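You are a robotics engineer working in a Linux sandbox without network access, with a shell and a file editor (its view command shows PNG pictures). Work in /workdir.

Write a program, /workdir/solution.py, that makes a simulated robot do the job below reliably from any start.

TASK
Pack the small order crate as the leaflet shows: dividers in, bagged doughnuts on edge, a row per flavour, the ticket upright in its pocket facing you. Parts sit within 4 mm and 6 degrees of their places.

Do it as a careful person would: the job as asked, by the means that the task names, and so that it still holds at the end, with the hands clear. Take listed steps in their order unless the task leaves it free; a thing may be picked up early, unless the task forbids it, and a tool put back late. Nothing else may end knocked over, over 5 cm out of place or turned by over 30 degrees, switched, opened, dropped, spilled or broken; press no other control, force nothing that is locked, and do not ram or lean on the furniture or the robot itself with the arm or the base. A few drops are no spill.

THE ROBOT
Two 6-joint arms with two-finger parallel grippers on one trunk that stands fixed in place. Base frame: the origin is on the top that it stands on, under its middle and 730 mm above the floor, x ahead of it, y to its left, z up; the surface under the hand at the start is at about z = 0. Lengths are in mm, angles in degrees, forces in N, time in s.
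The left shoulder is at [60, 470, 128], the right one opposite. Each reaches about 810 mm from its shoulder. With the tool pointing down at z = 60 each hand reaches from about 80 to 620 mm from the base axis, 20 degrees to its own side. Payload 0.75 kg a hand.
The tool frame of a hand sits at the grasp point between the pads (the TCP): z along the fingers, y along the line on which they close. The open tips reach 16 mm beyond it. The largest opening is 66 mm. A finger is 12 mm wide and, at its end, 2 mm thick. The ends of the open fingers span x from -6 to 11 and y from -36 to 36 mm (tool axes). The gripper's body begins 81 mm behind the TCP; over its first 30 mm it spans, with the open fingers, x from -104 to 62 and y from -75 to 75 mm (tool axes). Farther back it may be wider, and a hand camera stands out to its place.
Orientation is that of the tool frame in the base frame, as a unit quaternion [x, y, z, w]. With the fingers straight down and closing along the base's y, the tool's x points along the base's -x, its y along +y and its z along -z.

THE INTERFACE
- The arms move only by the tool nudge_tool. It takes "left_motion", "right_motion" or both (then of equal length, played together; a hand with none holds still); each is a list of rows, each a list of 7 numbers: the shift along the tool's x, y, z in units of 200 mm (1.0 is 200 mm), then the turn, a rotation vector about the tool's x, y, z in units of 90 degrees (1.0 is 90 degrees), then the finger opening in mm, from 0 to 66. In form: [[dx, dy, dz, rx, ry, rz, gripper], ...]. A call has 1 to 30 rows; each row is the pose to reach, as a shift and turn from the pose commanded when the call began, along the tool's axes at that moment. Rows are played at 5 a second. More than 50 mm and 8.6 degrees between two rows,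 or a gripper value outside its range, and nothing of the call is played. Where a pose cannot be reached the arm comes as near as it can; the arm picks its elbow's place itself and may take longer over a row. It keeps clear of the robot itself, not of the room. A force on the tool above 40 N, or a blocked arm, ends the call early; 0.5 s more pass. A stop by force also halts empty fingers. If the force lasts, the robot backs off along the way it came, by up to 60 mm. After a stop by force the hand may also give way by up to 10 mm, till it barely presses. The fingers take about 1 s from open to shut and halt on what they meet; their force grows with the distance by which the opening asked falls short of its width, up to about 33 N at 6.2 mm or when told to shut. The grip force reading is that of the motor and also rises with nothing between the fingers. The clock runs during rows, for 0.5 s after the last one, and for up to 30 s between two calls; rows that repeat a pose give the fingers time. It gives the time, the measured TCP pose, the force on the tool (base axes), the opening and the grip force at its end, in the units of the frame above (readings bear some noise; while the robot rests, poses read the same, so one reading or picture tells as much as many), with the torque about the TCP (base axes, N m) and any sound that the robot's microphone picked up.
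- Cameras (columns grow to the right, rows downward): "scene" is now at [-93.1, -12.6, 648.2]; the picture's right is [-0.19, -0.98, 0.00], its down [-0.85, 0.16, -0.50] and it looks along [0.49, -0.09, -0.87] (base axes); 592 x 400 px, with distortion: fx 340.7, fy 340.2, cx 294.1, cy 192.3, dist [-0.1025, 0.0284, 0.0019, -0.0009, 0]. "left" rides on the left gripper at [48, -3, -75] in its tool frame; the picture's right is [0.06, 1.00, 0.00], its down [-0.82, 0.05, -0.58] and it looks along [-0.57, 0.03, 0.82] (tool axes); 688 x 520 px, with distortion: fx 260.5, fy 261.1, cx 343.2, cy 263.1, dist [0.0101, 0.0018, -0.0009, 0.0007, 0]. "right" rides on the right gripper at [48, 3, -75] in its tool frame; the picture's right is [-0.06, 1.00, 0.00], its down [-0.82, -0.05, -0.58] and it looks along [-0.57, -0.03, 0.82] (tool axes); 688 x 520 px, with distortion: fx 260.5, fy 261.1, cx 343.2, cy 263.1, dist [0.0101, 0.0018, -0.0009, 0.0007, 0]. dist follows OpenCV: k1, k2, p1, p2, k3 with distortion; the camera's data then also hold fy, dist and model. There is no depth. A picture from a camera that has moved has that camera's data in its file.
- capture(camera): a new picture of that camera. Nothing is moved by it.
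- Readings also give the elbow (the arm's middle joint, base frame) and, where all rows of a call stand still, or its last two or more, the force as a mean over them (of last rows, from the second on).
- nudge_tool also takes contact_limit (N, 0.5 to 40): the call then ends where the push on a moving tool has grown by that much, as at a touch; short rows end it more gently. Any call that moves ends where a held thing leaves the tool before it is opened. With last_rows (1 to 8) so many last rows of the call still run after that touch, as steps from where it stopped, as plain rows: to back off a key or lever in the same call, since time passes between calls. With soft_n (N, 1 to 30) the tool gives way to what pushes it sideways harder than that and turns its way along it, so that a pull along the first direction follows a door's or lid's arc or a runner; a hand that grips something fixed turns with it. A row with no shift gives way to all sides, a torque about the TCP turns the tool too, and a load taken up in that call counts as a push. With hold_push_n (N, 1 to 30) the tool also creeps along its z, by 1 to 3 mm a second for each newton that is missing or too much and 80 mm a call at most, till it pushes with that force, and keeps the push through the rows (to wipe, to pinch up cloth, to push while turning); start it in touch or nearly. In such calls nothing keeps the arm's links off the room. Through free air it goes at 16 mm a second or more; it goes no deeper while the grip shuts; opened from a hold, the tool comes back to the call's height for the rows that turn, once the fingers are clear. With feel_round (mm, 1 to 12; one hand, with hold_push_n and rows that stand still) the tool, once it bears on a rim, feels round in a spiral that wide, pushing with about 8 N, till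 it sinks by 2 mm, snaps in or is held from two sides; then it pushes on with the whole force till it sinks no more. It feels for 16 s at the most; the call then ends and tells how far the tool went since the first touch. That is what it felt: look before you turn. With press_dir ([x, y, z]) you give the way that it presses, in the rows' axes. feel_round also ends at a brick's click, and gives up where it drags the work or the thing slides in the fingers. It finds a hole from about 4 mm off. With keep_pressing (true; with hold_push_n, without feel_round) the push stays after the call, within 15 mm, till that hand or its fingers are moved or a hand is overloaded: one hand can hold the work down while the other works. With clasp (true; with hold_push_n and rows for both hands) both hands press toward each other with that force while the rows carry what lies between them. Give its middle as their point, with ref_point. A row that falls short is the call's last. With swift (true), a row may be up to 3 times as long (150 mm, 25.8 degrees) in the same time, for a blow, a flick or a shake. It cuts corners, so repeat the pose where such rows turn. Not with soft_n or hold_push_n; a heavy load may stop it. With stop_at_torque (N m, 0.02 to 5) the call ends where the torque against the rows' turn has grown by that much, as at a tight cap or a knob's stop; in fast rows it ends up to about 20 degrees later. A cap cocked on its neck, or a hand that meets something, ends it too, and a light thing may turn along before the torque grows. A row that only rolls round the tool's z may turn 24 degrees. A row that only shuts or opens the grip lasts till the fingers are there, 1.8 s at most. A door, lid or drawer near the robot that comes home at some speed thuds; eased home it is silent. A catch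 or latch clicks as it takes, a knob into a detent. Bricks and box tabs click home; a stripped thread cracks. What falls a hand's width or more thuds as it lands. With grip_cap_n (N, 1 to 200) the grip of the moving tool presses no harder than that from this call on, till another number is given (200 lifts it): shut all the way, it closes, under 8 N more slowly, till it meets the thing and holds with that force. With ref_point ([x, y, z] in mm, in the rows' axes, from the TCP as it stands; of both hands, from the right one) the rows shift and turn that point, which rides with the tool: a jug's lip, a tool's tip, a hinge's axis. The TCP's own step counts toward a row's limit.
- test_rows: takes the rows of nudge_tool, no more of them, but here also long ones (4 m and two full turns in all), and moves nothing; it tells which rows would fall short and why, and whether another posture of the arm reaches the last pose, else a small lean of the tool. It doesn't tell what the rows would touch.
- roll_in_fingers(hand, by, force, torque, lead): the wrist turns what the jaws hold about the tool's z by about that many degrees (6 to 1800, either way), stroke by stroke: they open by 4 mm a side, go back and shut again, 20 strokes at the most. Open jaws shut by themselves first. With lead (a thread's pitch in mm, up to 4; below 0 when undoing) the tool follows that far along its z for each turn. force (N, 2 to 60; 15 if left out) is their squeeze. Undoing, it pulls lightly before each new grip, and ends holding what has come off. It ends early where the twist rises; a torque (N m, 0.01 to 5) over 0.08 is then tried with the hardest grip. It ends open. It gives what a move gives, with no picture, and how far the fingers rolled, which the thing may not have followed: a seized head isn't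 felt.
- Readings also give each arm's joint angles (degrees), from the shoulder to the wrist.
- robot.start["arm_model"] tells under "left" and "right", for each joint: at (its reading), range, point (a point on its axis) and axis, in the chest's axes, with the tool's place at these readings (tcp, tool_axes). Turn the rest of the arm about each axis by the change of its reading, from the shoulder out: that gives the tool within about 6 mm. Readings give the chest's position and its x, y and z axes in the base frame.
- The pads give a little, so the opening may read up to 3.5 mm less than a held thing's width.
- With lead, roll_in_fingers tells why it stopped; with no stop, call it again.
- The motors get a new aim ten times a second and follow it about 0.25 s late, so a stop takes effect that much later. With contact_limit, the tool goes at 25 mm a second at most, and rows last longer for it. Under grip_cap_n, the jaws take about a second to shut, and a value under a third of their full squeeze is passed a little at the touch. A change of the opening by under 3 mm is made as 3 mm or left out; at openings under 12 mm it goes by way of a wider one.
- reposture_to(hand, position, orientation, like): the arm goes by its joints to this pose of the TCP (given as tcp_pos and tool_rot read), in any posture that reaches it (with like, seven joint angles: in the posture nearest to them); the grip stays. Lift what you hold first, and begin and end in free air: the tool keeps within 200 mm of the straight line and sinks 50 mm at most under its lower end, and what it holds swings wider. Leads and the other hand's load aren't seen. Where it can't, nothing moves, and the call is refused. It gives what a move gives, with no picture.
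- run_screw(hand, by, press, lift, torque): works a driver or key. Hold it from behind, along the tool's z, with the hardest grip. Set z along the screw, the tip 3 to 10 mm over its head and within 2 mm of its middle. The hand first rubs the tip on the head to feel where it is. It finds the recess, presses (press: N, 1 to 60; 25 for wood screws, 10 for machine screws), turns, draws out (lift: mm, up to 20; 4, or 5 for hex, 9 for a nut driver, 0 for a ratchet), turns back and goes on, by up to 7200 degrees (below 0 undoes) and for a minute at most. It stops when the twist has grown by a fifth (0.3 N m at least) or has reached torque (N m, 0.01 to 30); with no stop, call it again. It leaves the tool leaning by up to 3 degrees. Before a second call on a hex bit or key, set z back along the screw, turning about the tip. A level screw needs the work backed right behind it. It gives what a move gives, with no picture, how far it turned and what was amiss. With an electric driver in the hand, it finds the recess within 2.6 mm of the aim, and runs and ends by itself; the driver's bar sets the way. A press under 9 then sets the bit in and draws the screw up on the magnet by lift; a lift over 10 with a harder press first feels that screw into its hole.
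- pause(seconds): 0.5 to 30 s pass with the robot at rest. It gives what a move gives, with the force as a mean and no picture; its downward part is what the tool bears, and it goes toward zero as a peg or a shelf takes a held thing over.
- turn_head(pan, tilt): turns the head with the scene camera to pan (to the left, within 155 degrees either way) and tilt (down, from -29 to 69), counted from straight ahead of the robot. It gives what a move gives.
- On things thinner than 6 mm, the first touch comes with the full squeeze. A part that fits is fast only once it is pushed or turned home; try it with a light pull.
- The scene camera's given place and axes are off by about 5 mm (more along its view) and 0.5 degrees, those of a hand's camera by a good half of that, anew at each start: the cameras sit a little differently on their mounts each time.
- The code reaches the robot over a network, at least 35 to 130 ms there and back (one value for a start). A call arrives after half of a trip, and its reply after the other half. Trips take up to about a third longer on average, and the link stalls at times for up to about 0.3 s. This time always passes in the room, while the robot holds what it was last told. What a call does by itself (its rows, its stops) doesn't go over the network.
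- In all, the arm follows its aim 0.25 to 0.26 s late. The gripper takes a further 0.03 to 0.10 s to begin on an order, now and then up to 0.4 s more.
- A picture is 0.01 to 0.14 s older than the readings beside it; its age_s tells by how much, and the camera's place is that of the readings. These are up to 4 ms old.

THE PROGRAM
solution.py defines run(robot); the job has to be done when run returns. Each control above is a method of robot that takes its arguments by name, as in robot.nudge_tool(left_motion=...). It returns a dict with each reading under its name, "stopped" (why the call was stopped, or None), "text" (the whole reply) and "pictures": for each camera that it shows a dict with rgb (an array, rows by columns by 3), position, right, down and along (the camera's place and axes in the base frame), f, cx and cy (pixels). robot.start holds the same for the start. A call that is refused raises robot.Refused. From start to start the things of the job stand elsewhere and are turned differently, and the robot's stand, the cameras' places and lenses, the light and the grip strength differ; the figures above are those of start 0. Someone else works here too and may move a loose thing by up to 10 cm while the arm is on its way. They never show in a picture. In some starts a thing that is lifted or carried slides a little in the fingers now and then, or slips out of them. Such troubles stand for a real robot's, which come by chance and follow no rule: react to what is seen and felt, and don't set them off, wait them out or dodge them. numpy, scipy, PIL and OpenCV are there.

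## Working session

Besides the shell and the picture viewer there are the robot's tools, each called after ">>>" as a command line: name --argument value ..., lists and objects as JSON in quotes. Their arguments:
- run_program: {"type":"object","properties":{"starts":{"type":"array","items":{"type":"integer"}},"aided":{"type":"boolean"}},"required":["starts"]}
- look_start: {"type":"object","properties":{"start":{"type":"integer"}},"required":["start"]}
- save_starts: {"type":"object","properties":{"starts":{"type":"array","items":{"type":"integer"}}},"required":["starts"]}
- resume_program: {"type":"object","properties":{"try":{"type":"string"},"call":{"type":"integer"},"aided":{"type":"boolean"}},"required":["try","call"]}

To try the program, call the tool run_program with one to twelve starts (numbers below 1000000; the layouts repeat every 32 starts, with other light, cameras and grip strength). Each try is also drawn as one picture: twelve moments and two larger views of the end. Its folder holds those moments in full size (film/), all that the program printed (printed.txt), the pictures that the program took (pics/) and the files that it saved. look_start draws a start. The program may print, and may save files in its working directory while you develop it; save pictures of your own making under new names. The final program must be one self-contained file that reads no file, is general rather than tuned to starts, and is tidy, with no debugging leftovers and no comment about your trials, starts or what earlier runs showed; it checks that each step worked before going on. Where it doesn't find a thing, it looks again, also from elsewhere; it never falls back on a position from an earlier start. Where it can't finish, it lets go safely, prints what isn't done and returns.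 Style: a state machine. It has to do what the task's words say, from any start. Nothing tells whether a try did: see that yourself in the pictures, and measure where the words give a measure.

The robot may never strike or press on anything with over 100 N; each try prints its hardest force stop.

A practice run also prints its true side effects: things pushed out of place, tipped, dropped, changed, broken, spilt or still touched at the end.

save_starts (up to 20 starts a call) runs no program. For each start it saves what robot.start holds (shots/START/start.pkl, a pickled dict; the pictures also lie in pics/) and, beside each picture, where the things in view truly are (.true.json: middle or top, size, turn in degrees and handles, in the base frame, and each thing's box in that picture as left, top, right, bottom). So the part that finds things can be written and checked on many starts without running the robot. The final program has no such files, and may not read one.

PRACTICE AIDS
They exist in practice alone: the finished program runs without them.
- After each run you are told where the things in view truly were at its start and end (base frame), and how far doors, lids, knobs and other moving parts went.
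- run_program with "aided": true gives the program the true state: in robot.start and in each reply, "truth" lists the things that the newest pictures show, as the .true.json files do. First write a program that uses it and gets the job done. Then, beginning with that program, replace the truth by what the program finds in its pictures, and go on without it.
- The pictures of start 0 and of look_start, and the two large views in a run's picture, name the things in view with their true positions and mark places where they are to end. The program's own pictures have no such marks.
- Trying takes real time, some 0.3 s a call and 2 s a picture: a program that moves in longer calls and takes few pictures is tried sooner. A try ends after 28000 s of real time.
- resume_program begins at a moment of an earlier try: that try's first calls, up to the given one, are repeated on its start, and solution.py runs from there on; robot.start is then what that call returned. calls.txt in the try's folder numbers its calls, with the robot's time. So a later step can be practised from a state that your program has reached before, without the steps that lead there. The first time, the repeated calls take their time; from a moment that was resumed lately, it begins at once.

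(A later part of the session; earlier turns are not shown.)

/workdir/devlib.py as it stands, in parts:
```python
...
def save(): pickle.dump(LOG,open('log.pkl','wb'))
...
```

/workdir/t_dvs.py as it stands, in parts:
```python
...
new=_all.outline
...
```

>>> run_program --starts '[371,372,373,374,375,376,377,378,379,380,381,382]'

```text
start 371: the program ran to its end; ended at 734 s after 373 calls; force stops 0; side effects: none; picture: runs/062_start371/film.png
truly, at the start (base frame, mm): small order crate middle [332.0, -70.0, 37.0], turned -90.0 degrees; sealed strawberry doughnut middle [81.0, 227.0, 36.0], turned -79.0 degrees; sealed strawberry doughnut middle [385.0, 219.0, 40.0], turned -90.0 degrees; sealed strawberry doughnut middle [328.0, -275.0, 40.0], turned -90.0 degrees; sealed chocolate doughnut middle [148.0, 10.0, 36.0], turned -96.0 degrees; sealed chocolate doughnut middle [461.0, 113.0, 36.0], turned -70.0 degrees; sealed chocolate doughnut middle [103.0, -172.0, 36.0], turned -148.0 degrees; sealed pineapple doughnut middle [540.0, 214.0, 36.0], turned 165.0 degrees; sealed pineapple doughnut middle [317.0, -565.0, 36.0], turned -34.0 degrees; sealed pineapple doughnut middle [464.0, -250.0, 36.0], turned -20.0 degrees; crate divider middle [322.0, -444.0, 46.0], turned -89.0 degrees; crate divider middle [323.0, -484.0, 46.0], turned -89.0 degrees; order ticket middle [297.0, 360.0, 39.0], turned -124.0 degrees; sealed blueberry doughnut middle [328.0, 135.0, 40.0], turned -90.0 degrees; sealed blueberry doughnut middle [385.0, -359.0, 40.0], turned -90.0 degrees; ribbed steel tray middle [328.0, -317.0, 8.0], turned -90.0 degrees
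truly, at the end (base frame, mm): small order crate middle [332.0, -69.0, 37.0], turned -90.0 degrees; sealed strawberry doughnut middle [330.0, 15.0, 40.0], turned 90.0 degrees; sealed strawberry doughnut middle [386.0, 13.0, 40.0], turned 90.0 degrees; sealed strawberry doughnut middle [272.0, 13.0, 40.0], turned -90.0 degrees; sealed chocolate doughnut middle [387.0, -70.0, 40.0], turned 90.0 degrees; sealed chocolate doughnut middle [271.0, -70.0, 40.0], turned -90.0 degrees; sealed chocolate doughnut middle [327.0, -69.0, 40.0], turned 90.0 degrees; sealed pineapple doughnut middle [272.0, -152.0, 40.0], turned 91.0 degrees; sealed pineapple doughnut middle [386.0, -153.0, 40.0], turned 90.0 degrees; sealed pineapple doughnut middle [329.0, -150.0, 40.0], turned 90.0 degrees; crate divider middle [329.0, -110.0, 42.0], turned -90.0 degrees; crate divider middle [330.0, -28.0, 42.0], turned -90.0 degrees; order ticket middle [427.0, -70.0, 79.0], turned -90.0 degrees; piston middle [448.0, 500.0, 62.0], turned -90.0 degrees; sealed blueberry doughnut middle [385.0, -359.0, 40.0], turned -90.0 degrees; pump barrel middle [448.0, 580.0, 38.0], turned -90.0 degrees
The crate is packed.

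start 372: the program ran to its end; ended at 1199 s after 594 calls; force stops 0; side effects: none; picture: runs/062_start372/film.png
truly, at the start (base frame, mm): small order crate middle [252.0, -96.0, 37.0], turned -5.0 degrees; sealed strawberry doughnut middle [146.0, 150.0, 36.0], turned 124.0 degrees; sealed strawberry doughnut middle [458.0, 308.0, 36.0], turned -123.0 degrees; sealed strawberry doughnut middle [455.0, -360.0, 36.0], turned -101.0 degrees; sealed chocolate doughnut middle [254.0, 399.0, 36.0], turned 122.0 degrees; sealed chocolate doughnut middle [371.0, 122.0, 40.0], turned -87.0 degrees; sealed chocolate doughnut middle [361.0, -571.0, 36.0], turned 90.0 degrees; sealed pineapple doughnut middle [461.0, 124.0, 36.0], turned -39.0 degrees; sealed pineapple doughnut middle [447.0, -258.0, 36.0], turned 73.0 degrees; sealed pineapple doughnut middle [139.0, -286.0, 36.0], turned 170.0 degrees; crate divider middle [367.0, -447.0, 46.0], turned -89.0 degrees; crate divider middle [367.0, -487.0, 46.0], turned -89.0 degrees; order ticket middle [174.0, 348.0, 39.0], turned -75.0 degrees; sealed blueberry doughnut middle [314.0, 119.0, 40.0], turned -87.0 degrees; ribbed steel tray middle [312.0, 161.0, 8.0], turned -87.0 degrees; sealed blueberry doughnut middle [385.0, -359.0, 40.0], turned -90.0 degrees
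truly, at the end (base frame, mm): small order crate middle [193.0, -78.0, 37.0], turned -90.0 degrees; sealed strawberry doughnut middle [133.0, 4.0, 40.0], turned 90.0 degrees; sealed strawberry doughnut middle [189.0, 4.0, 40.0], turned 90.0 degrees; sealed strawberry doughnut middle [246.0, 7.0, 40.0], turned -90.0 degrees; sealed chocolate doughnut middle [132.0, -77.0, 40.0], turned -90.0 degrees; sealed chocolate doughnut middle [188.0, -78.0, 40.0], turned 90.0 degrees; sealed chocolate doughnut middle [247.0, -77.0, 40.0], turned 90.0 degrees; sealed pineapple doughnut middle [133.0, -162.0, 40.0], turned -89.0 degrees; sealed pineapple doughnut middle [247.0, -162.0, 40.0], turned -90.0 degrees; sealed pineapple doughnut middle [188.0, -160.0, 40.0], turned 91.0 degrees; crate divider middle [189.0, -36.0, 42.0], turned 90.0 degrees; crate divider middle [190.0, -119.0, 42.0], turned 90.0 degrees; order ticket middle [288.0, -77.0, 79.0], turned -90.0 degrees; sealed blueberry doughnut middle [385.0, -359.0, 40.0], turned -90.0 degrees; divider holder middle [367.0, -467.0, 13.0], turned -89.0 degrees; piston holder middle [448.0, 500.0, 11.0], turned -90.0 degrees
Trouble in the state grasp: the chocolate is not where it was.
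Trouble in the state align: the left arm was stopped (stopped: stopped in row 1 (left hand): the held thing left the tool; the commanded pose is now the measured one).
Trouble in the state set_down: the right arm was stopped (stopped: stopped in row 1 (right hand): the held thing left the tool; the commanded pose is now the measured one).
The crate is packed.

start 373: the program ran to its end; ended at 1562 s after 740 calls; force stops 0; side effects: none; picture: runs/062_start373/film.png
truly, at the start (base frame, mm): small order crate middle [280.0, -26.0, 37.0], turned -167.0 degrees; sealed strawberry doughnut middle [403.0, 230.0, 36.0], turned 101.0 degrees; sealed strawberry doughnut middle [41.0, 172.0, 36.0], turned 1.0 degrees; sealed strawberry doughnut middle [147.0, -324.0, 36.0], turned -153.0 degrees; sealed chocolate doughnut middle [221.0, 269.0, 40.0], turned -90.0 degrees; sealed chocolate doughnut middle [120.0, 322.0, 36.0], turned -156.0 degrees; sealed chocolate doughnut middle [74.0, -214.0, 36.0], turned -1.0 degrees; sealed pineapple doughnut middle [278.0, 269.0, 40.0], turned -90.0 degrees; sealed pineapple doughnut middle [272.0, -218.0, 40.0], turned -94.0 degrees; sealed pineapple doughnut middle [323.0, -306.0, 40.0], turned -94.0 degrees; crate divider middle [415.0, -430.0, 46.0], turned -125.0 degrees; crate divider middle [392.0, -463.0, 46.0], turned -125.0 degrees; order ticket middle [333.0, 382.0, 39.0], turned -74.0 degrees; sealed blueberry doughnut middle [380.0, -309.0, 40.0], turned -94.0 degrees; piston middle [398.0, 550.0, 62.0], turned -90.0 degrees; piston holder middle [398.0, 550.0, 11.0], turned -90.0 degrees
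truly, at the end (base frame, mm): small order crate middle [256.0, -16.0, 37.0], turned -91.0 degrees; sealed strawberry doughnut middle [197.0, 66.0, 40.0], turned -91.0 degrees; sealed strawberry doughnut middle [253.0, 66.0, 40.0], turned -91.0 degrees; sealed strawberry doughnut middle [311.0, 68.0, 40.0], turned 89.0 degrees; sealed chocolate doughnut middle [195.0, -15.0, 40.0], turned 90.0 degrees; sealed chocolate doughnut middle [309.0, -19.0, 40.0], turned 89.0 degrees; sealed chocolate doughnut middle [253.0, -17.0, 40.0], turned -90.0 degrees; sealed pineapple doughnut middle [194.0, -98.0, 40.0], turned 90.0 degrees; sealed pineapple doughnut middle [252.0, -98.0, 40.0], turned -92.0 degrees; sealed pineapple doughnut middle [308.0, -101.0, 40.0], turned 88.0 degrees; crate divider middle [253.0, 25.0, 42.0], turned 89.0 degrees; crate divider middle [251.0, -58.0, 42.0], turned 89.0 degrees; order ticket middle [351.0, -17.0, 79.0], turned -91.0 degrees; piston middle [398.0, 550.0, 62.0], turned -90.0 degrees; divider holder middle [407.0, -446.0, 13.0], turned -125.0 degrees; pump barrel middle [398.0, 630.0, 38.0], turned -90.0 degrees
Trouble in the state grasp: the left arm was stopped (stopped: stopped in row 7 (left hand): the held thing left the tool; the commanded pose is now the measured one).
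Trouble in the state set_down: the left arm was stopped (stopped: stopped in row 9 (left hand): the held thing left the tool; the commanded pose is now the measured one).
Trouble in the state grasp: the right arm was stopped (stopped: stopped in row 7 (right hand): the held thing left the tool; the commanded pose is now the measured one).
The crate is packed.

start 374: the program ran to its end; ended at 789 s after 397 calls; force stops 0; side effects: none; picture: runs/062_start374/film.png
truly, at the start (base frame, mm): small order crate middle [354.0, -58.0, 37.0], turned -85.0 degrees; sealed strawberry doughnut middle [144.0, 107.0, 36.0], turned 106.0 degrees; sealed strawberry doughnut middle [198.0, 263.0, 36.0], turned 17.0 degrees; sealed strawberry doughnut middle [300.0, -264.0, 40.0], turned -93.0 degrees; sealed chocolate doughnut middle [154.0, -61.0, 36.0], turned 33.0 degrees; sealed chocolate doughnut middle [462.0, 172.0, 36.0], turned 92.0 degrees; sealed chocolate doughnut middle [252.0, -501.0, 36.0], turned 153.0 degrees; sealed pineapple doughnut middle [258.0, 399.0, 36.0], turned -104.0 degrees; sealed pineapple doughnut middle [467.0, -261.0, 36.0], turned -96.0 degrees; sealed pineapple doughnut middle [296.0, -347.0, 40.0], turned -93.0 degrees; crate divider middle [403.0, -437.0, 46.0], turned -86.0 degrees; crate divider middle [405.0, -477.0, 46.0], turned -86.0 degrees; order ticket middle [405.0, 347.0, 39.0], turned -114.0 degrees; piston middle [448.0, 500.0, 62.0], turned -90.0 degrees; sealed blueberry doughnut middle [353.0, -350.0, 40.0], turned -93.0 degrees; return spring middle [378.0, 500.0, 15.0], turned -90.0 degrees
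truly, at the end (base frame, mm): small order crate middle [353.0, -56.0, 37.0], turned -85.0 degrees; sealed strawberry doughnut middle [341.0, 25.0, 40.0], turned -85.0 degrees; sealed strawberry doughnut middle [398.0, 33.0, 40.0], turned -85.0 degrees; sealed strawberry doughnut middle [285.0, 23.0, 40.0], turned 95.0 degrees; sealed chocolate doughnut middle [350.0, -57.0, 40.0], turned -84.0 degrees; sealed chocolate doughnut middle [293.0, -62.0, 40.0], turned 96.0 degrees; sealed chocolate doughnut middle [406.0, -51.0, 40.0], turned -84.0 degrees; sealed pineapple doughnut middle [414.0, -133.0, 40.0], turned 95.0 degrees; sealed pineapple doughnut middle [301.0, -144.0, 40.0], turned 94.0 degrees; sealed pineapple doughnut middle [357.0, -139.0, 40.0], turned 95.0 degrees; crate divider middle [346.0, -15.0, 42.0], turned -84.0 degrees; crate divider middle [353.0, -97.0, 42.0], turned 95.0 degrees; order ticket middle [447.0, -46.0, 79.0], turned -85.0 degrees; piston middle [448.0, 500.0, 62.0], turned -90.0 degrees; pump barrel middle [448.0, 580.0, 38.0], turned -90.0 degrees; sealed blueberry doughnut middle [353.0, -350.0, 40.0], turned -93.0 degrees
The crate is packed.

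start 375: the program ran to its end; ended at 2006 s after 734 calls; force stops 0; side effects: oc crate is still touched; picture: runs/062_start375/film.png
truly, at the start (base frame, mm): small order crate middle [180.0, -279.0, 37.0], turned -17.0 degrees; sealed strawberry doughnut middle [409.0, -247.0, 36.0], turned 42.0 degrees; sealed strawberry doughnut middle [504.0, -53.0, 36.0], turned -76.0 degrees; sealed strawberry doughnut middle [365.0, -479.0, 40.0], turned -85.0 degrees; sealed chocolate doughnut middle [180.0, 141.0, 36.0], turned 109.0 degrees; sealed chocolate doughnut middle [108.0, -84.0, 36.0], turned -33.0 degrees; sealed chocolate doughnut middle [315.0, -567.0, 40.0], turned -85.0 degrees; sealed pineapple doughnut middle [418.0, -168.0, 36.0], turned -173.0 degrees; sealed pineapple doughnut middle [423.0, -354.0, 36.0], turned -162.0 degrees; sealed pineapple doughnut middle [199.0, -515.0, 36.0], turned 56.0 degrees; crate divider middle [237.0, -689.0, 46.0], turned -87.0 degrees; crate divider middle [239.0, -729.0, 46.0], turned -87.0 degrees; order ticket middle [308.0, 183.0, 39.0], turned -81.0 degrees; sealed blueberry doughnut middle [429.0, -558.0, 40.0], turned -85.0 degrees; pump barrel middle [448.0, 380.0, 38.0], turned -90.0 degrees; ribbed steel tray middle [369.0, -521.0, 8.0], turned -85.0 degrees
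truly, at the end (base frame, mm): small order crate middle [261.0, -374.0, 80.0], turned 87.0 degrees; sealed strawberry doughnut middle [409.0, -247.0, 36.0], turned 42.0 degrees; sealed strawberry doughnut middle [504.0, -53.0, 36.0], turned -76.0 degrees; sealed strawberry doughnut middle [372.0, -479.0, 41.0], turned -88.0 degrees; sealed chocolate doughnut middle [180.0, 141.0, 36.0], turned 109.0 degrees; sealed chocolate doughnut middle [108.0, -84.0, 36.0], turned -33.0 degrees; sealed chocolate doughnut middle [316.0, -567.0, 40.0], turned -86.0 degrees; sealed pineapple doughnut middle [418.0, -168.0, 36.0], turned -173.0 degrees; sealed pineapple doughnut middle [423.0, -354.0, 36.0], turned -162.0 degrees; sealed pineapple doughnut middle [178.0, -537.0, 36.0], turned 61.0 degrees; crate divider middle [237.0, -689.0, 46.0], turned -87.0 degrees; crate divider middle [239.0, -729.0, 46.0], turned -87.0 degrees; order ticket middle [308.0, 183.0, 39.0], turned -81.0 degrees; sealed blueberry doughnut middle [430.0, -559.0, 40.0], turned -86.0 degrees; pump barrel middle [448.0, 380.0, 38.0], turned -90.0 degrees; ribbed steel tray middle [370.0, -521.0, 8.0], turned -86.0 degrees
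Trouble in the state grasp: the crate is not where it was.
Trouble in the state grasp: the right arm was stopped (stopped: stopped in row 10 (right hand): the held thing left the tool; the commanded pose is now the measured one).
Trouble in the state set_down: the right arm was stopped (stopped: stopped in row 23 (right hand): the arm was blocked; the commanded pose is now the measured one).
Trouble in the state survey: the right arm was stopped (stopped: stopped in row 4 (right hand): the arm was blocked (upper arm on something outside); the commanded pose is now the measured one).
Trouble in the state calibrate: the right camera does not make out the crate.
Trouble in the state calibrate: the right camera does not make out the crate.
Trouble in the state calibrate: the right camera does not make out the crate.
Trouble in the state calibrate: the right camera does not make out the crate.
Trouble in the state calibrate: the right camera does not make out the crate.
Trouble in the state calibrate: the right camera does not make out the crate.
Trouble in the state calibrate: the right camera does not make out the crate.
Trouble in the state calibrate: the right camera does not make out the crate.
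Trouble in the state calibrate: the right camera does not make out the crate.
Trouble in the state calibrate: the right camera does not make out the crate.
Trouble in the state calibrate: the right camera does not make out the crate.
Not done: the left divider, the right divider, the near strawberry doughnut, the middle strawberry doughnut, the far strawberry doughnut, the near chocolate doughnut, the middle chocolate doughnut, the far chocolate doughnut, the near pineapple doughnut, the middle pineapple doughnut, the far pineapple doughnut, the ticket.

start 376: the program ran to its end; ended at 911 s after 458 calls; force stops 0; side effects: none; picture: runs/062_start376/film.png
truly, at the start (base frame, mm): small order crate middle [203.0, -9.0, 37.0], turned 87.0 degrees; sealed strawberry doughnut middle [472.0, 187.0, 36.0], turned -112.0 degrees; sealed strawberry doughnut middle [377.0, 61.0, 36.0], turned -33.0 degrees; sealed strawberry doughnut middle [466.0, -63.0, 36.0], turned 89.0 degrees; sealed chocolate doughnut middle [251.0, 382.0, 36.0], turned -92.0 degrees; sealed chocolate doughnut middle [428.0, 419.0, 36.0], turned 138.0 degrees; sealed chocolate doughnut middle [137.0, -203.0, 36.0], turned 79.0 degrees; sealed pineapple doughnut middle [109.0, 208.0, 36.0], turned 17.0 degrees; sealed pineapple doughnut middle [475.0, -272.0, 36.0], turned -9.0 degrees; sealed pineapple doughnut middle [382.0, -85.0, 36.0], turned -128.0 degrees; crate divider middle [377.0, -431.0, 46.0], turned -115.0 degrees; crate divider middle [360.0, -467.0, 46.0], turned -115.0 degrees; order ticket middle [324.0, 430.0, 39.0], turned -90.0 degrees; sealed blueberry doughnut middle [328.0, 185.0, 40.0], turned -90.0 degrees; ribbed steel tray middle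 [328.0, 227.0, 8.0], turned -90.0 degrees; ribbed steel tray middle [328.0, -267.0, 8.0], turned -90.0 degrees
truly, at the end (base frame, mm): small order crate middle [212.0, -14.0, 37.0], turned -90.0 degrees; sealed strawberry doughnut middle [208.0, 69.0, 40.0], turned 89.0 degrees; sealed strawberry doughnut middle [265.0, 67.0, 40.0], turned 90.0 degrees; sealed strawberry doughnut middle [152.0, 69.0, 40.0], turned 90.0 degrees; sealed chocolate doughnut middle [208.0, -14.0, 40.0], turned 90.0 degrees; sealed chocolate doughnut middle [265.0, -15.0, 40.0], turned -90.0 degrees; sealed chocolate doughnut middle [152.0, -13.0, 40.0], turned 90.0 degrees; sealed pineapple doughnut middle [150.0, -96.0, 40.0], turned -90.0 degrees; sealed pineapple doughnut middle [265.0, -98.0, 40.0], turned -90.0 degrees; sealed pineapple doughnut middle [208.0, -97.0, 40.0], turned -90.0 degrees; crate divider middle [209.0, 27.0, 42.0], turned 90.0 degrees; crate divider middle [208.0, -56.0, 42.0], turned 90.0 degrees; order ticket middle [307.0, -14.0, 79.0], turned -90.0 degrees; piston middle [448.0, 550.0, 62.0], turned -90.0 degrees; divider holder middle [369.0, -449.0, 13.0], turned -115.0 degrees; return spring middle [378.0, 550.0, 15.0], turned -90.0 degrees
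Trouble in the state align: the right arm was stopped (stopped: stopped in row 13 (right hand): the held thing left the tool; the commanded pose is now the measured one).
The crate is packed.

start 377: the program ran to its end; ended at 1007 s after 480 calls; force stops 0; side effects: none; picture: runs/062_start377/film.png
truly, at the start (base frame, mm): small order crate middle [316.0, -61.0, 37.0], turned -90.0 degrees; sealed strawberry doughnut middle [138.0, 279.0, 36.0], turned -26.0 degrees; sealed strawberry doughnut middle [271.0, 206.0, 40.0], turned 91.0 degrees; sealed strawberry doughnut middle [353.0, -278.0, 40.0], turned -93.0 degrees; sealed chocolate doughnut middle [137.0, 161.0, 36.0], turned -174.0 degrees; sealed chocolate doughnut middle [462.0, 142.0, 36.0], turned -108.0 degrees; sealed chocolate doughnut middle [114.0, -195.0, 36.0], turned 54.0 degrees; sealed pineapple doughnut middle [500.0, 257.0, 36.0], turned -94.0 degrees; sealed pineapple doughnut middle [296.0, -275.0, 40.0], turned -93.0 degrees; sealed pineapple doughnut middle [348.0, -362.0, 40.0], turned -93.0 degrees; crate divider middle [327.0, -468.0, 46.0], turned -71.0 degrees; crate divider middle [340.0, -505.0, 46.0], turned -71.0 degrees; order ticket middle [328.0, 352.0, 39.0], turned -87.0 degrees; sealed blueberry doughnut middle [328.0, 135.0, 40.0], turned -90.0 degrees; sealed blueberry doughnut middle [405.0, -365.0, 40.0], turned -93.0 degrees; ribbed steel tray middle [328.0, 177.0, 8.0], turned -90.0 degrees
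truly, at the end (base frame, mm): small order crate middle [316.0, -60.0, 37.0], turned -90.0 degrees; sealed strawberry doughnut middle [313.0, 21.0, 40.0], turned 90.0 degrees; sealed strawberry doughnut middle [369.0, 22.0, 40.0], turned 90.0 degrees; sealed strawberry doughnut middle [256.0, 23.0, 40.0], turned -91.0 degrees; sealed chocolate doughnut middle [313.0, -62.0, 40.0], turned -90.0 degrees; sealed chocolate doughnut middle [255.0, -61.0, 40.0], turned 90.0 degrees; sealed chocolate doughnut middle [370.0, -60.0, 40.0], turned -90.0 degrees; sealed pineapple doughnut middle [256.0, -142.0, 40.0], turned -90.0 degrees; sealed pineapple doughnut middle [312.0, -143.0, 40.0], turned 89.0 degrees; sealed pineapple doughnut middle [369.0, -143.0, 40.0], turned 89.0 degrees; crate divider middle [312.0, -102.0, 42.0], turned -90.0 degrees; crate divider middle [314.0, -18.0, 42.0], turned -90.0 degrees; order ticket middle [410.0, -61.0, 79.0], turned -90.0 degrees; piston middle [448.0, 500.0, 62.0], turned -90.0 degrees; sealed blueberry doughnut middle [405.0, -365.0, 40.0], turned -93.0 degrees; pump barrel middle [448.0, 580.0, 38.0], turned -90.0 degrees
Trouble in the state grasp: the strawberry is not where it was.
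Trouble in the state grasp: the right arm was stopped (stopped: stopped in row 9 (right hand): the held thing left the tool; the commanded pose is now the measured one).
Trouble in the state insert: the left arm was stopped (stopped: stopped in row 4 (left hand): the held thing left the tool; the commanded pose is now the measured one).
The crate is packed.

start 378: the program ran to its end; ended at 860 s after 437 calls; force stops 0; side effects: none; picture: runs/062_start378/film.png
truly, at the start (base frame, mm): small order crate middle [335.0, -72.0, 37.0], turned -88.0 degrees; sealed strawberry doughnut middle [134.0, -71.0, 36.0], turned 97.0 degrees; sealed strawberry doughnut middle [482.0, 189.0, 36.0], turned -7.0 degrees; sealed strawberry doughnut middle [455.0, -262.0, 36.0], turned -78.0 degrees; sealed chocolate doughnut middle [118.0, 145.0, 36.0], turned 171.0 degrees; sealed chocolate doughnut middle [385.0, 135.0, 40.0], turned -90.0 degrees; sealed chocolate doughnut middle [168.0, -312.0, 36.0], turned 154.0 degrees; sealed pineapple doughnut middle [413.0, 407.0, 36.0], turned -124.0 degrees; sealed pineapple doughnut middle [157.0, -186.0, 36.0], turned 69.0 degrees; sealed pineapple doughnut middle [411.0, -572.0, 36.0], turned -155.0 degrees; crate divider middle [360.0, -455.0, 46.0], turned -86.0 degrees; crate divider middle [363.0, -495.0, 46.0], turned -86.0 degrees; order ticket middle [210.0, 354.0, 39.0], turned -87.0 degrees; piston middle [448.0, 500.0, 62.0], turned -90.0 degrees; return spring middle [378.0, 500.0, 15.0], turned -90.0 degrees; plunger knob middle [316.0, 500.0, 15.0], turned -90.0 degrees
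truly, at the end (base frame, mm): small order crate middle [339.0, -76.0, 37.0], turned -90.0 degrees; sealed strawberry doughnut middle [392.0, 7.0, 40.0], turned 90.0 degrees; sealed strawberry doughnut middle [334.0, 7.0, 40.0], turned -90.0 degrees; sealed strawberry doughnut middle [279.0, 8.0, 40.0], turned 90.0 degrees; sealed chocolate doughnut middle [335.0, -77.0, 40.0], turned 90.0 degrees; sealed chocolate doughnut middle [279.0, -77.0, 40.0], turned -91.0 degrees; sealed chocolate doughnut middle [393.0, -75.0, 40.0], turned 91.0 degrees; sealed pineapple doughnut middle [336.0, -160.0, 40.0], turned 90.0 degrees; sealed pineapple doughnut middle [394.0, -159.0, 40.0], turned -90.0 degrees; sealed pineapple doughnut middle [279.0, -160.0, 40.0], turned 91.0 degrees; crate divider middle [336.0, -118.0, 42.0], turned -90.0 degrees; crate divider middle [336.0, -34.0, 42.0], turned -90.0 degrees; order ticket middle [434.0, -77.0, 79.0], turned -89.0 degrees; piston middle [448.0, 500.0, 62.0], turned -90.0 degrees; sealed blueberry doughnut middle [403.0, -360.0, 40.0], turned -85.0 degrees; pump barrel middle [448.0, 580.0, 38.0], turned -90.0 degrees
Trouble in the state grasp: the strawberry is not where it was.
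The crate is packed.

start 379: the program ran to its end; ended at 1415 s after 659 calls; force stops 0; side effects: none; picture: runs/062_start379/film.png
truly, at the start (base frame, mm): small order crate middle [220.0, -81.0, 37.0], turned 175.0 degrees; sealed strawberry doughnut middle [221.0, 135.0, 40.0], turned -90.0 degrees; sealed strawberry doughnut middle [434.0, 264.0, 36.0], turned -145.0 degrees; sealed strawberry doughnut middle [412.0, -68.0, 36.0], turned -89.0 degrees; sealed chocolate doughnut middle [451.0, 178.0, 36.0], turned 168.0 degrees; sealed chocolate doughnut middle [421.0, 21.0, 36.0], turned -87.0 degrees; sealed chocolate doughnut middle [72.0, -262.0, 36.0], turned -116.0 degrees; sealed pineapple doughnut middle [103.0, 177.0, 36.0], turned -95.0 degrees; sealed pineapple doughnut middle [241.0, -279.0, 40.0], turned -84.0 degrees; sealed pineapple doughnut middle [307.0, -356.0, 40.0], turned -84.0 degrees; crate divider middle [386.0, -455.0, 46.0], turned -80.0 degrees; crate divider middle [393.0, -494.0, 46.0], turned -80.0 degrees; order ticket middle [289.0, 376.0, 39.0], turned -107.0 degrees; sealed blueberry doughnut middle [278.0, 135.0, 40.0], turned -90.0 degrees; ribbed steel tray middle [278.0, 177.0, 8.0], turned -90.0 degrees; sealed blueberry doughnut middle [363.0, -350.0, 40.0], turned -84.0 degrees
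truly, at the end (base frame, mm): small order crate middle [227.0, -69.0, 37.0], turned -91.0 degrees; sealed strawberry doughnut middle [167.0, 16.0, 40.0], turned 89.0 degrees; sealed strawberry doughnut middle [281.0, 15.0, 40.0], turned 89.0 degrees; sealed strawberry doughnut middle [225.0, 14.0, 40.0], turned -91.0 degrees; sealed chocolate doughnut middle [223.0, -70.0, 40.0], turned 89.0 degrees; sealed chocolate doughnut middle [167.0, -67.0, 40.0], turned -91.0 degrees; sealed chocolate doughnut middle [281.0, -69.0, 40.0], turned 89.0 degrees; sealed pineapple doughnut middle [223.0, -152.0, 40.0], turned -91.0 degrees; sealed pineapple doughnut middle [166.0, -151.0, 40.0], turned 89.0 degrees; sealed pineapple doughnut middle [280.0, -152.0, 40.0], turned -91.0 degrees; crate divider middle [224.0, -110.0, 42.0], turned -91.0 degrees; crate divider middle [225.0, -27.0, 42.0], turned -91.0 degrees; order ticket middle [322.0, -70.0, 79.0], turned -91.0 degrees; piston middle [398.0, 500.0, 62.0], turned -90.0 degrees; sealed blueberry doughnut middle [385.0, -370.0, 40.0], turned -95.0 degrees; pump barrel middle [398.0, 580.0, 38.0], turned -90.0 degrees
Trouble in the state align: the right arm was stopped (stopped: stopped in row 9 (right hand): the held thing left the tool; the commanded pose is now the measured one).
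Trouble in the state set_down: the right arm was stopped (stopped: stopped in row 1 (right hand): the held thing left the tool; the commanded pose is now the measured one).
Trouble in the state approach: the pineapple is not where it was.
Trouble in the state grasp: the right arm was stopped (stopped: stopped in row 6 (right hand): the held thing left the tool; the commanded pose is now the measured one).
The crate is packed.

start 380: the program ran to its end; ended at 1173 s after 578 calls; force stops 0; side effects: none; picture: runs/062_start380/film.png
truly, at the start (base frame, mm): small order crate middle [359.0, -281.0, 37.0], turned -89.0 degrees; sealed strawberry doughnut middle [109.0, 97.0, 36.0], turned -39.0 degrees; sealed strawberry doughnut middle [129.0, -22.0, 36.0], turned 117.0 degrees; sealed strawberry doughnut middle [352.0, -480.0, 40.0], turned -85.0 degrees; sealed chocolate doughnut middle [226.0, 225.0, 36.0], turned 147.0 degrees; sealed chocolate doughnut middle [379.0, 130.0, 36.0], turned 7.0 degrees; sealed chocolate doughnut middle [163.0, -593.0, 36.0], turned -61.0 degrees; sealed pineapple doughnut middle [121.0, -211.0, 36.0], turned -97.0 degrees; sealed pineapple doughnut middle [227.0, -763.0, 36.0], turned 151.0 degrees; sealed pineapple doughnut middle [102.0, -335.0, 36.0], turned -16.0 degrees; crate divider middle [328.0, -652.0, 46.0], turned -90.0 degrees; crate divider middle [328.0, -692.0, 46.0], turned -90.0 degrees; order ticket middle [298.0, 132.0, 39.0], turned -90.0 degrees; pump barrel middle [448.0, 380.0, 38.0], turned -90.0 degrees; filler base middle [328.0, 565.0, 31.0], turned -90.0 degrees; barrel cap middle [363.0, 380.0, 8.0], turned -90.0 degrees
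truly, at the end (base frame, mm): small order crate middle [359.0, -284.0, 37.0], turned -91.0 degrees; sealed strawberry doughnut middle [414.0, -201.0, 40.0], turned 90.0 degrees; sealed strawberry doughnut middle [357.0, -201.0, 40.0], turned -90.0 degrees; sealed strawberry doughnut middle [300.0, -201.0, 40.0], turned 89.0 degrees; sealed chocolate doughnut middle [413.0, -286.0, 40.0], turned -90.0 degrees; sealed chocolate doughnut middle [298.0, -282.0, 40.0], turned -91.0 degrees; sealed chocolate doughnut middle [356.0, -285.0, 40.0], turned 89.0 degrees; sealed pineapple doughnut middle [297.0, -367.0, 40.0], turned 89.0 degrees; sealed pineapple doughnut middle [353.0, -368.0, 40.0], turned -90.0 degrees; sealed pineapple doughnut middle [410.0, -368.0, 40.0], turned 89.0 degrees; crate divider middle [355.0, -326.0, 42.0], turned -91.0 degrees; crate divider middle [356.0, -242.0, 42.0], turned -91.0 degrees; order ticket middle [453.0, -285.0, 79.0], turned -90.0 degrees; sealed blueberry doughnut middle [416.0, -558.0, 40.0], turned -85.0 degrees; pump barrel middle [448.0, 380.0, 38.0], turned -90.0 degrees; ribbed steel tray middle [356.0, -522.0, 8.0], turned -85.0 degrees
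Trouble in the state set_down: the left arm was stopped (stopped: stopped in row 20 (left hand): the held thing left the tool; the commanded pose is now the measured one).
Trouble in the state set_down: the left arm was stopped (stopped: stopped in row 5 (left hand): the held thing left the tool; the commanded pose is now the measured one).
Trouble in the state set_down: the left arm was stopped (stopped: stopped in row 1 (left hand): the held thing left the tool; the commanded pose is now the measured one).
The crate is packed.

start 381: the program ran to its end; ended at 794 s after 403 calls; force stops 0; side effects: none; picture: runs/062_start381/film.png
truly, at the start (base frame, mm): small order crate middle [332.0, -70.0, 37.0], turned -90.0 degrees; sealed strawberry doughnut middle [426.0, 145.0, 36.0], turned 122.0 degrees; sealed strawberry doughnut middle [129.0, 338.0, 36.0], turned -157.0 degrees; sealed strawberry doughnut middle [143.0, -259.0, 36.0], turned -30.0 degrees; sealed chocolate doughnut middle [132.0, 15.0, 36.0], turned 29.0 degrees; sealed chocolate doughnut middle [325.0, 138.0, 40.0], turned -83.0 degrees; sealed chocolate doughnut middle [115.0, -69.0, 36.0], turned 16.0 degrees; sealed pineapple doughnut middle [440.0, 347.0, 36.0], turned -138.0 degrees; sealed pineapple doughnut middle [334.0, -282.0, 40.0], turned -93.0 degrees; sealed pineapple doughnut middle [235.0, -270.0, 36.0], turned 110.0 degrees; crate divider middle [359.0, -489.0, 46.0], turned -60.0 degrees; crate divider middle [379.0, -524.0, 46.0], turned -60.0 degrees; order ticket middle [292.0, 346.0, 39.0], turned -96.0 degrees; sealed blueberry doughnut middle [269.0, 131.0, 40.0], turned -83.0 degrees; ribbed steel tray middle [263.0, 172.0, 8.0],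 turned -83.0 degrees; leaflet middle [611.0, -85.0, 133.0], turned -90.0 degrees
truly, at the end (base frame, mm): small order crate middle [331.0, -68.0, 37.0], turned -89.0 degrees; sealed strawberry doughnut middle [328.0, 15.0, 40.0], turned -89.0 degrees; sealed strawberry doughnut middle [384.0, 16.0, 40.0], turned -89.0 degrees; sealed strawberry doughnut middle [269.0, 16.0, 40.0], turned 91.0 degrees; sealed chocolate doughnut middle [385.0, -67.0, 40.0], turned -89.0 degrees; sealed chocolate doughnut middle [270.0, -70.0, 40.0], turned 91.0 degrees; sealed chocolate doughnut middle [327.0, -68.0, 40.0], turned -89.0 degrees; sealed pineapple doughnut middle [272.0, -151.0, 40.0], turned 91.0 degrees; sealed pineapple doughnut middle [330.0, -150.0, 40.0], turned 90.0 degrees; sealed pineapple doughnut middle [387.0, -148.0, 40.0], turned -89.0 degrees; crate divider middle [328.0, -109.0, 42.0], turned -89.0 degrees; crate divider middle [328.0, -26.0, 42.0], turned -89.0 degrees; order ticket middle [426.0, -66.0, 79.0], turned -90.0 degrees; piston middle [448.0, 500.0, 62.0], turned -90.0 degrees; sealed blueberry doughnut middle [444.0, -372.0, 40.0], turned -93.0 degrees; pump barrel middle [448.0, 580.0, 38.0], turned -90.0 degrees
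The crate is packed.

start 382: the program ran to its end; ended at 818 s after 424 calls; force stops 0; side effects: none; picture: runs/062_start382/film.png
truly, at the start (base frame, mm): small order crate middle [293.0, -133.0, 37.0], turned -89.0 degrees; sealed strawberry doughnut middle [96.0, 77.0, 36.0], turned 34.0 degrees; sealed strawberry doughnut middle [149.0, 331.0, 36.0], turned -19.0 degrees; sealed strawberry doughnut middle [423.0, -390.0, 36.0], turned 90.0 degrees; sealed chocolate doughnut middle [406.0, 122.0, 36.0], turned 140.0 degrees; sealed chocolate doughnut middle [98.0, 203.0, 36.0], turned -123.0 degrees; sealed chocolate doughnut middle [202.0, -363.0, 40.0], turned 93.0 degrees; sealed pineapple doughnut middle [278.0, 169.0, 40.0], turned -90.0 degrees; sealed pineapple doughnut middle [107.0, -200.0, 36.0], turned -14.0 degrees; sealed pineapple doughnut middle [261.0, -407.0, 40.0], turned -92.0 degrees; crate divider middle [307.0, -515.0, 46.0], turned -77.0 degrees; crate divider middle [316.0, -554.0, 46.0], turned -77.0 degrees; order ticket middle [257.0, 326.0, 39.0], turned -109.0 degrees; piston middle [398.0, 450.0, 62.0], turned -90.0 degrees; sealed blueberry doughnut middle [318.0, -409.0, 40.0], turned -92.0 degrees; pump barrel middle [398.0, 530.0, 38.0], turned -90.0 degrees
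truly, at the end (base frame, mm): small order crate middle [292.0, -135.0, 37.0], turned -89.0 degrees; sealed strawberry doughnut middle [229.0, -53.0, 40.0], turned -89.0 degrees; sealed strawberry doughnut middle [286.0, -53.0, 40.0], turned 91.0 degrees; sealed strawberry doughnut middle [341.0, -52.0, 40.0], turned -89.0 degrees; sealed chocolate doughnut middle [232.0, -137.0, 40.0], turned 91.0 degrees; sealed chocolate doughnut middle [289.0, -133.0, 40.0], turned 92.0 degrees; sealed chocolate doughnut middle [344.0, -136.0, 40.0], turned -88.0 degrees; sealed pineapple doughnut middle [347.0, -218.0, 40.0], turned 91.0 degrees; sealed pineapple doughnut middle [290.0, -218.0, 40.0], turned 92.0 degrees; sealed pineapple doughnut middle [233.0, -221.0, 40.0], turned 91.0 degrees; crate divider middle [289.0, -176.0, 42.0], turned -89.0 degrees; crate divider middle [288.0, -93.0, 42.0], turned -89.0 degrees; order ticket middle [386.0, -132.0, 79.0], turned -89.0 degrees; piston middle [398.0, 450.0, 62.0], turned -90.0 degrees; pump barrel middle [398.0, 530.0, 38.0], turned -90.0 degrees; sealed blueberry doughnut middle [318.0, -409.0, 40.0], turned -92.0 degrees
The crate is packed.
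```

```bash
cd /workdir && ls runs | tail -13 && ls runs/062_start375 && cat runs/062_start375/printed.txt | head -5 | cut -c1-200; sed -n 20,110p runs/062_start375/calls.txt | tr '\n' ';' | cut -c1-3000
```

```text
061_start370
062_start371
062_start372
062_start373
062_start374
062_start375
062_start376
062_start377
062_start378
062_start379
062_start380
062_start381
062_start382
calls.txt
film
film.png
pics
printed.txt
solution.py
Trouble in the state grasp: the crate is not where it was.
Trouble in the state grasp: the right arm was stopped (stopped: stopped in row 10 (right hand): the held thing left the tool; the commanded pose is now the measured one).
Trouble in the state set_down: the right arm was stopped (stopped: stopped in row 23 (right hand): the arm was blocked; the commanded pose is now the measured one).
Trouble in the state survey: the right arm was stopped (stopped: stopped in row 4 (right hand): the arm was blocked (upper arm on something outside); the commanded pose is now the measured one).
Trouble in the state calibrate: the right camera does not make out the crate.
20 45.9 s capture;21 50.2 s nudge_tool;22 50.3 s capture;23 55.0 s nudge_tool;24 55.1 s capture;25 83.4 s nudge_tool;26 84.4 s nudge_tool;27 88.5 s nudge_tool;28 88.6 s capture;29 88.9 s test_rows;30 91.3 s nudge_tool;31 91.5 s capture;32 93.0 s nudge_tool;33 99.6 s pause;34 102.0 s nudge_tool;35 103.5 s nudge_tool;36 107.6 s nudge_tool;37 109.2 s turn_head;38 109.3 s capture;39 111.0 s turn_head;40 111.1 s capture;41 113.2 s turn_head;42 113.4 s capture;43 121.1 s nudge_tool;44 121.2 s capture;45 124.8 s nudge_tool;46 124.9 s capture;47 129.8 s nudge_tool;48 129.9 s capture;49 137.0 s nudge_tool;50 138.2 s nudge_tool;51 144.9 s nudge_tool;52 146.2 s nudge_tool;53 146.3 s capture;54 149.8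 s nudge_tool;55 149.9 s capture;56 154.6 s nudge_tool;57 154.8 s capture;58 182.0 s nudge_tool;59 183.2 s nudge_tool;60 187.7 s nudge_tool;61 187.8 s capture;62 188.2 s test_rows;63 190.6 s nudge_tool;64 190.8 s capture;65 192.7 s nudge_tool;66 194.3 s nudge_tool;67 197.5 s nudge_tool;68 198.3 s nudge_tool;69 199.5 s nudge_tool;70 202.0 s nudge_tool;71 204.5 s nudge_tool;72 205.3 s reposture_to;73 206.2 s nudge_tool;74 212.8 s pause;75 214.2 s nudge_tool;76 218.7 s nudge_tool;77 220.3 s turn_head;78 220.5 s capture;79 222.1 s turn_head;80 222.2 s capture;81 224.4 s turn_head;82 224.5 s capture;83 231.9 s nudge_tool;84 232.0 s capture;85 235.6 s nudge_tool;86 235.7 s capture;87 240.7 s nudge_tool;88 240.8 s capture;89 247.9 s nudge_tool;90 254.6 s nudge_tool;91 256.2 s nudge_tool;92 256.4 s capture;93 259.9 s nudge_tool;94 260.1 s capture;95 265.1 s nudge_tool;96 265.2 s capture;97 297.3 s nudge_tool;98 298.7 s nudge_tool;99 305.0 s nudge_tool;100 305.2 s capture;101 305.5 s test_rows;102 308.0 s nudge_tool;103 308.1 s capture;104 310.8 s nudge_tool;105 312.5 s nudge_tool;106 315.5 s nudge_tool;107 316.4 s nudge_tool;108 317.6 s nudge_tool;109 320.0 s nudge_tool;110 322.7 s nudge_tool;
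```

View /workdir/runs/062_start375/film.png

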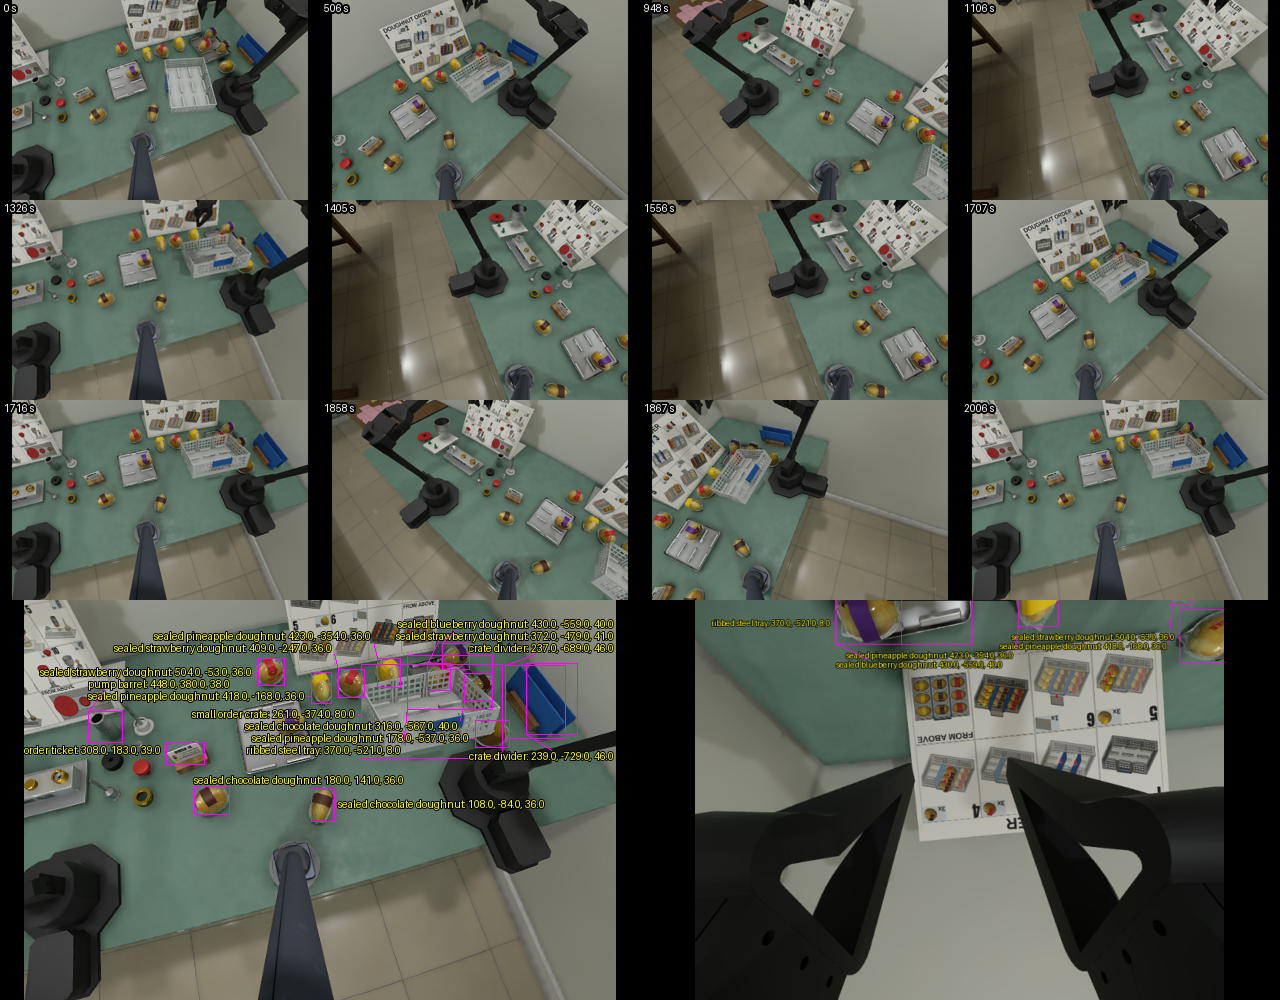

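```bash
cd /workdir && ls runs/062_start375/pics | grep png | head -62 | tr '\n' ' '; sed -n 110,135p runs/062_start375/calls.txt | tr '\n' ';'; ls runs/062_start375/film
```

```text
000_left.png 000_right.png 000_scene.png 007_scene.png 009_scene.png 011_scene.png 014_right.png 016_right.png 019_right.png 025_left.png 028_left.png 030_left.png 036_right.png 039_right.png 048_scene.png 050_scene.png 052_scene.png 055_right.png 057_right.png 060_right.png 067_left.png 069_left.png 072_left.png 077_right.png 080_right.png 097_scene.png 099_scene.png 101_scene.png 103_right.png 105_right.png 108_right.png 113_left.png 115_left.png 117_left.png 122_right.png 125_right.png 144_scene.png 146_scene.png 148_scene.png 150_scene.png 152_scene.png 154_scene.png 156_scene.png 158_left.png 160_left.png 163_left.png 166_left.png 169_left.png 171_left.png 176_right.png 178_right.png 181_right.png 184_right.png 187_right.png 189_right.png 193_right.png 195_right.png 197_right.png 199_right.png 201_right.png 205_scene.png 207_scene.png 110 322.7 s nudge_tool;111 328.1 s nudge_tool;112 328.9 s reposture_to;113 329.8 s nudge_tool;114 336.4 s pause;115 337.7 s nudge_tool;116 339.1 s nudge_tool;117 340.0 s reposture_to;118 343.8 s nudge_tool;119 345.4 s turn_head;120 345.6 s capture;121 347.2 s turn_head;122 347.4 s capture;123 349.5 s turn_head;124 349.6 s capture;125 351.4 s turn_head;126 351.6 s capture;127 353.4 s turn_head;128 353.5 s capture;129 356.3 s turn_head;130 356.4 s capture;131 358.2 s turn_head;132 358.3 s capture;133 360.8 s nudge_tool;134 361.0 s capture;135 367.1 s nudge_tool;00_0s.png
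01_506s.png
02_948s.png
03_1106s.png
04_1326s.png
05_1405s.png
06_1556s.png
07_1707s.png
08_1716s.png
09_1858s.png
10_1867s.png
11_2006s.png
```

```bash
cd /workdir && cat > mg.py <<'E'
import sys,glob
from PIL import Image,ImageDraw
R=glob.glob('runs/'+sys.argv[1]+'*')[0]+'/pics/'
n=sys.argv[2:];C=3 if len(n)>4 else 2;w,h=(520,393) if C==3 else (688,520)
W=Image.new('RGB',(C*w,h*((len(n)+C-1)//C)))
for i,k in enumerate(n):
    f=glob.glob(R+'%03d_*.png'%int(k))[0];im=Image.open(f).convert('RGB');im.thumbnail((w,h));ImageDraw.Draw(im).text((4,4),f[len(R):],fill=(255,255,0))
    W.paste(im,((i%C)*w,(i//C)*h))
W.save('pics/a.png')
E
python mg.py 062_start375 11 52 80 101 122 125 144 148 154
```

```text
(no output)
```

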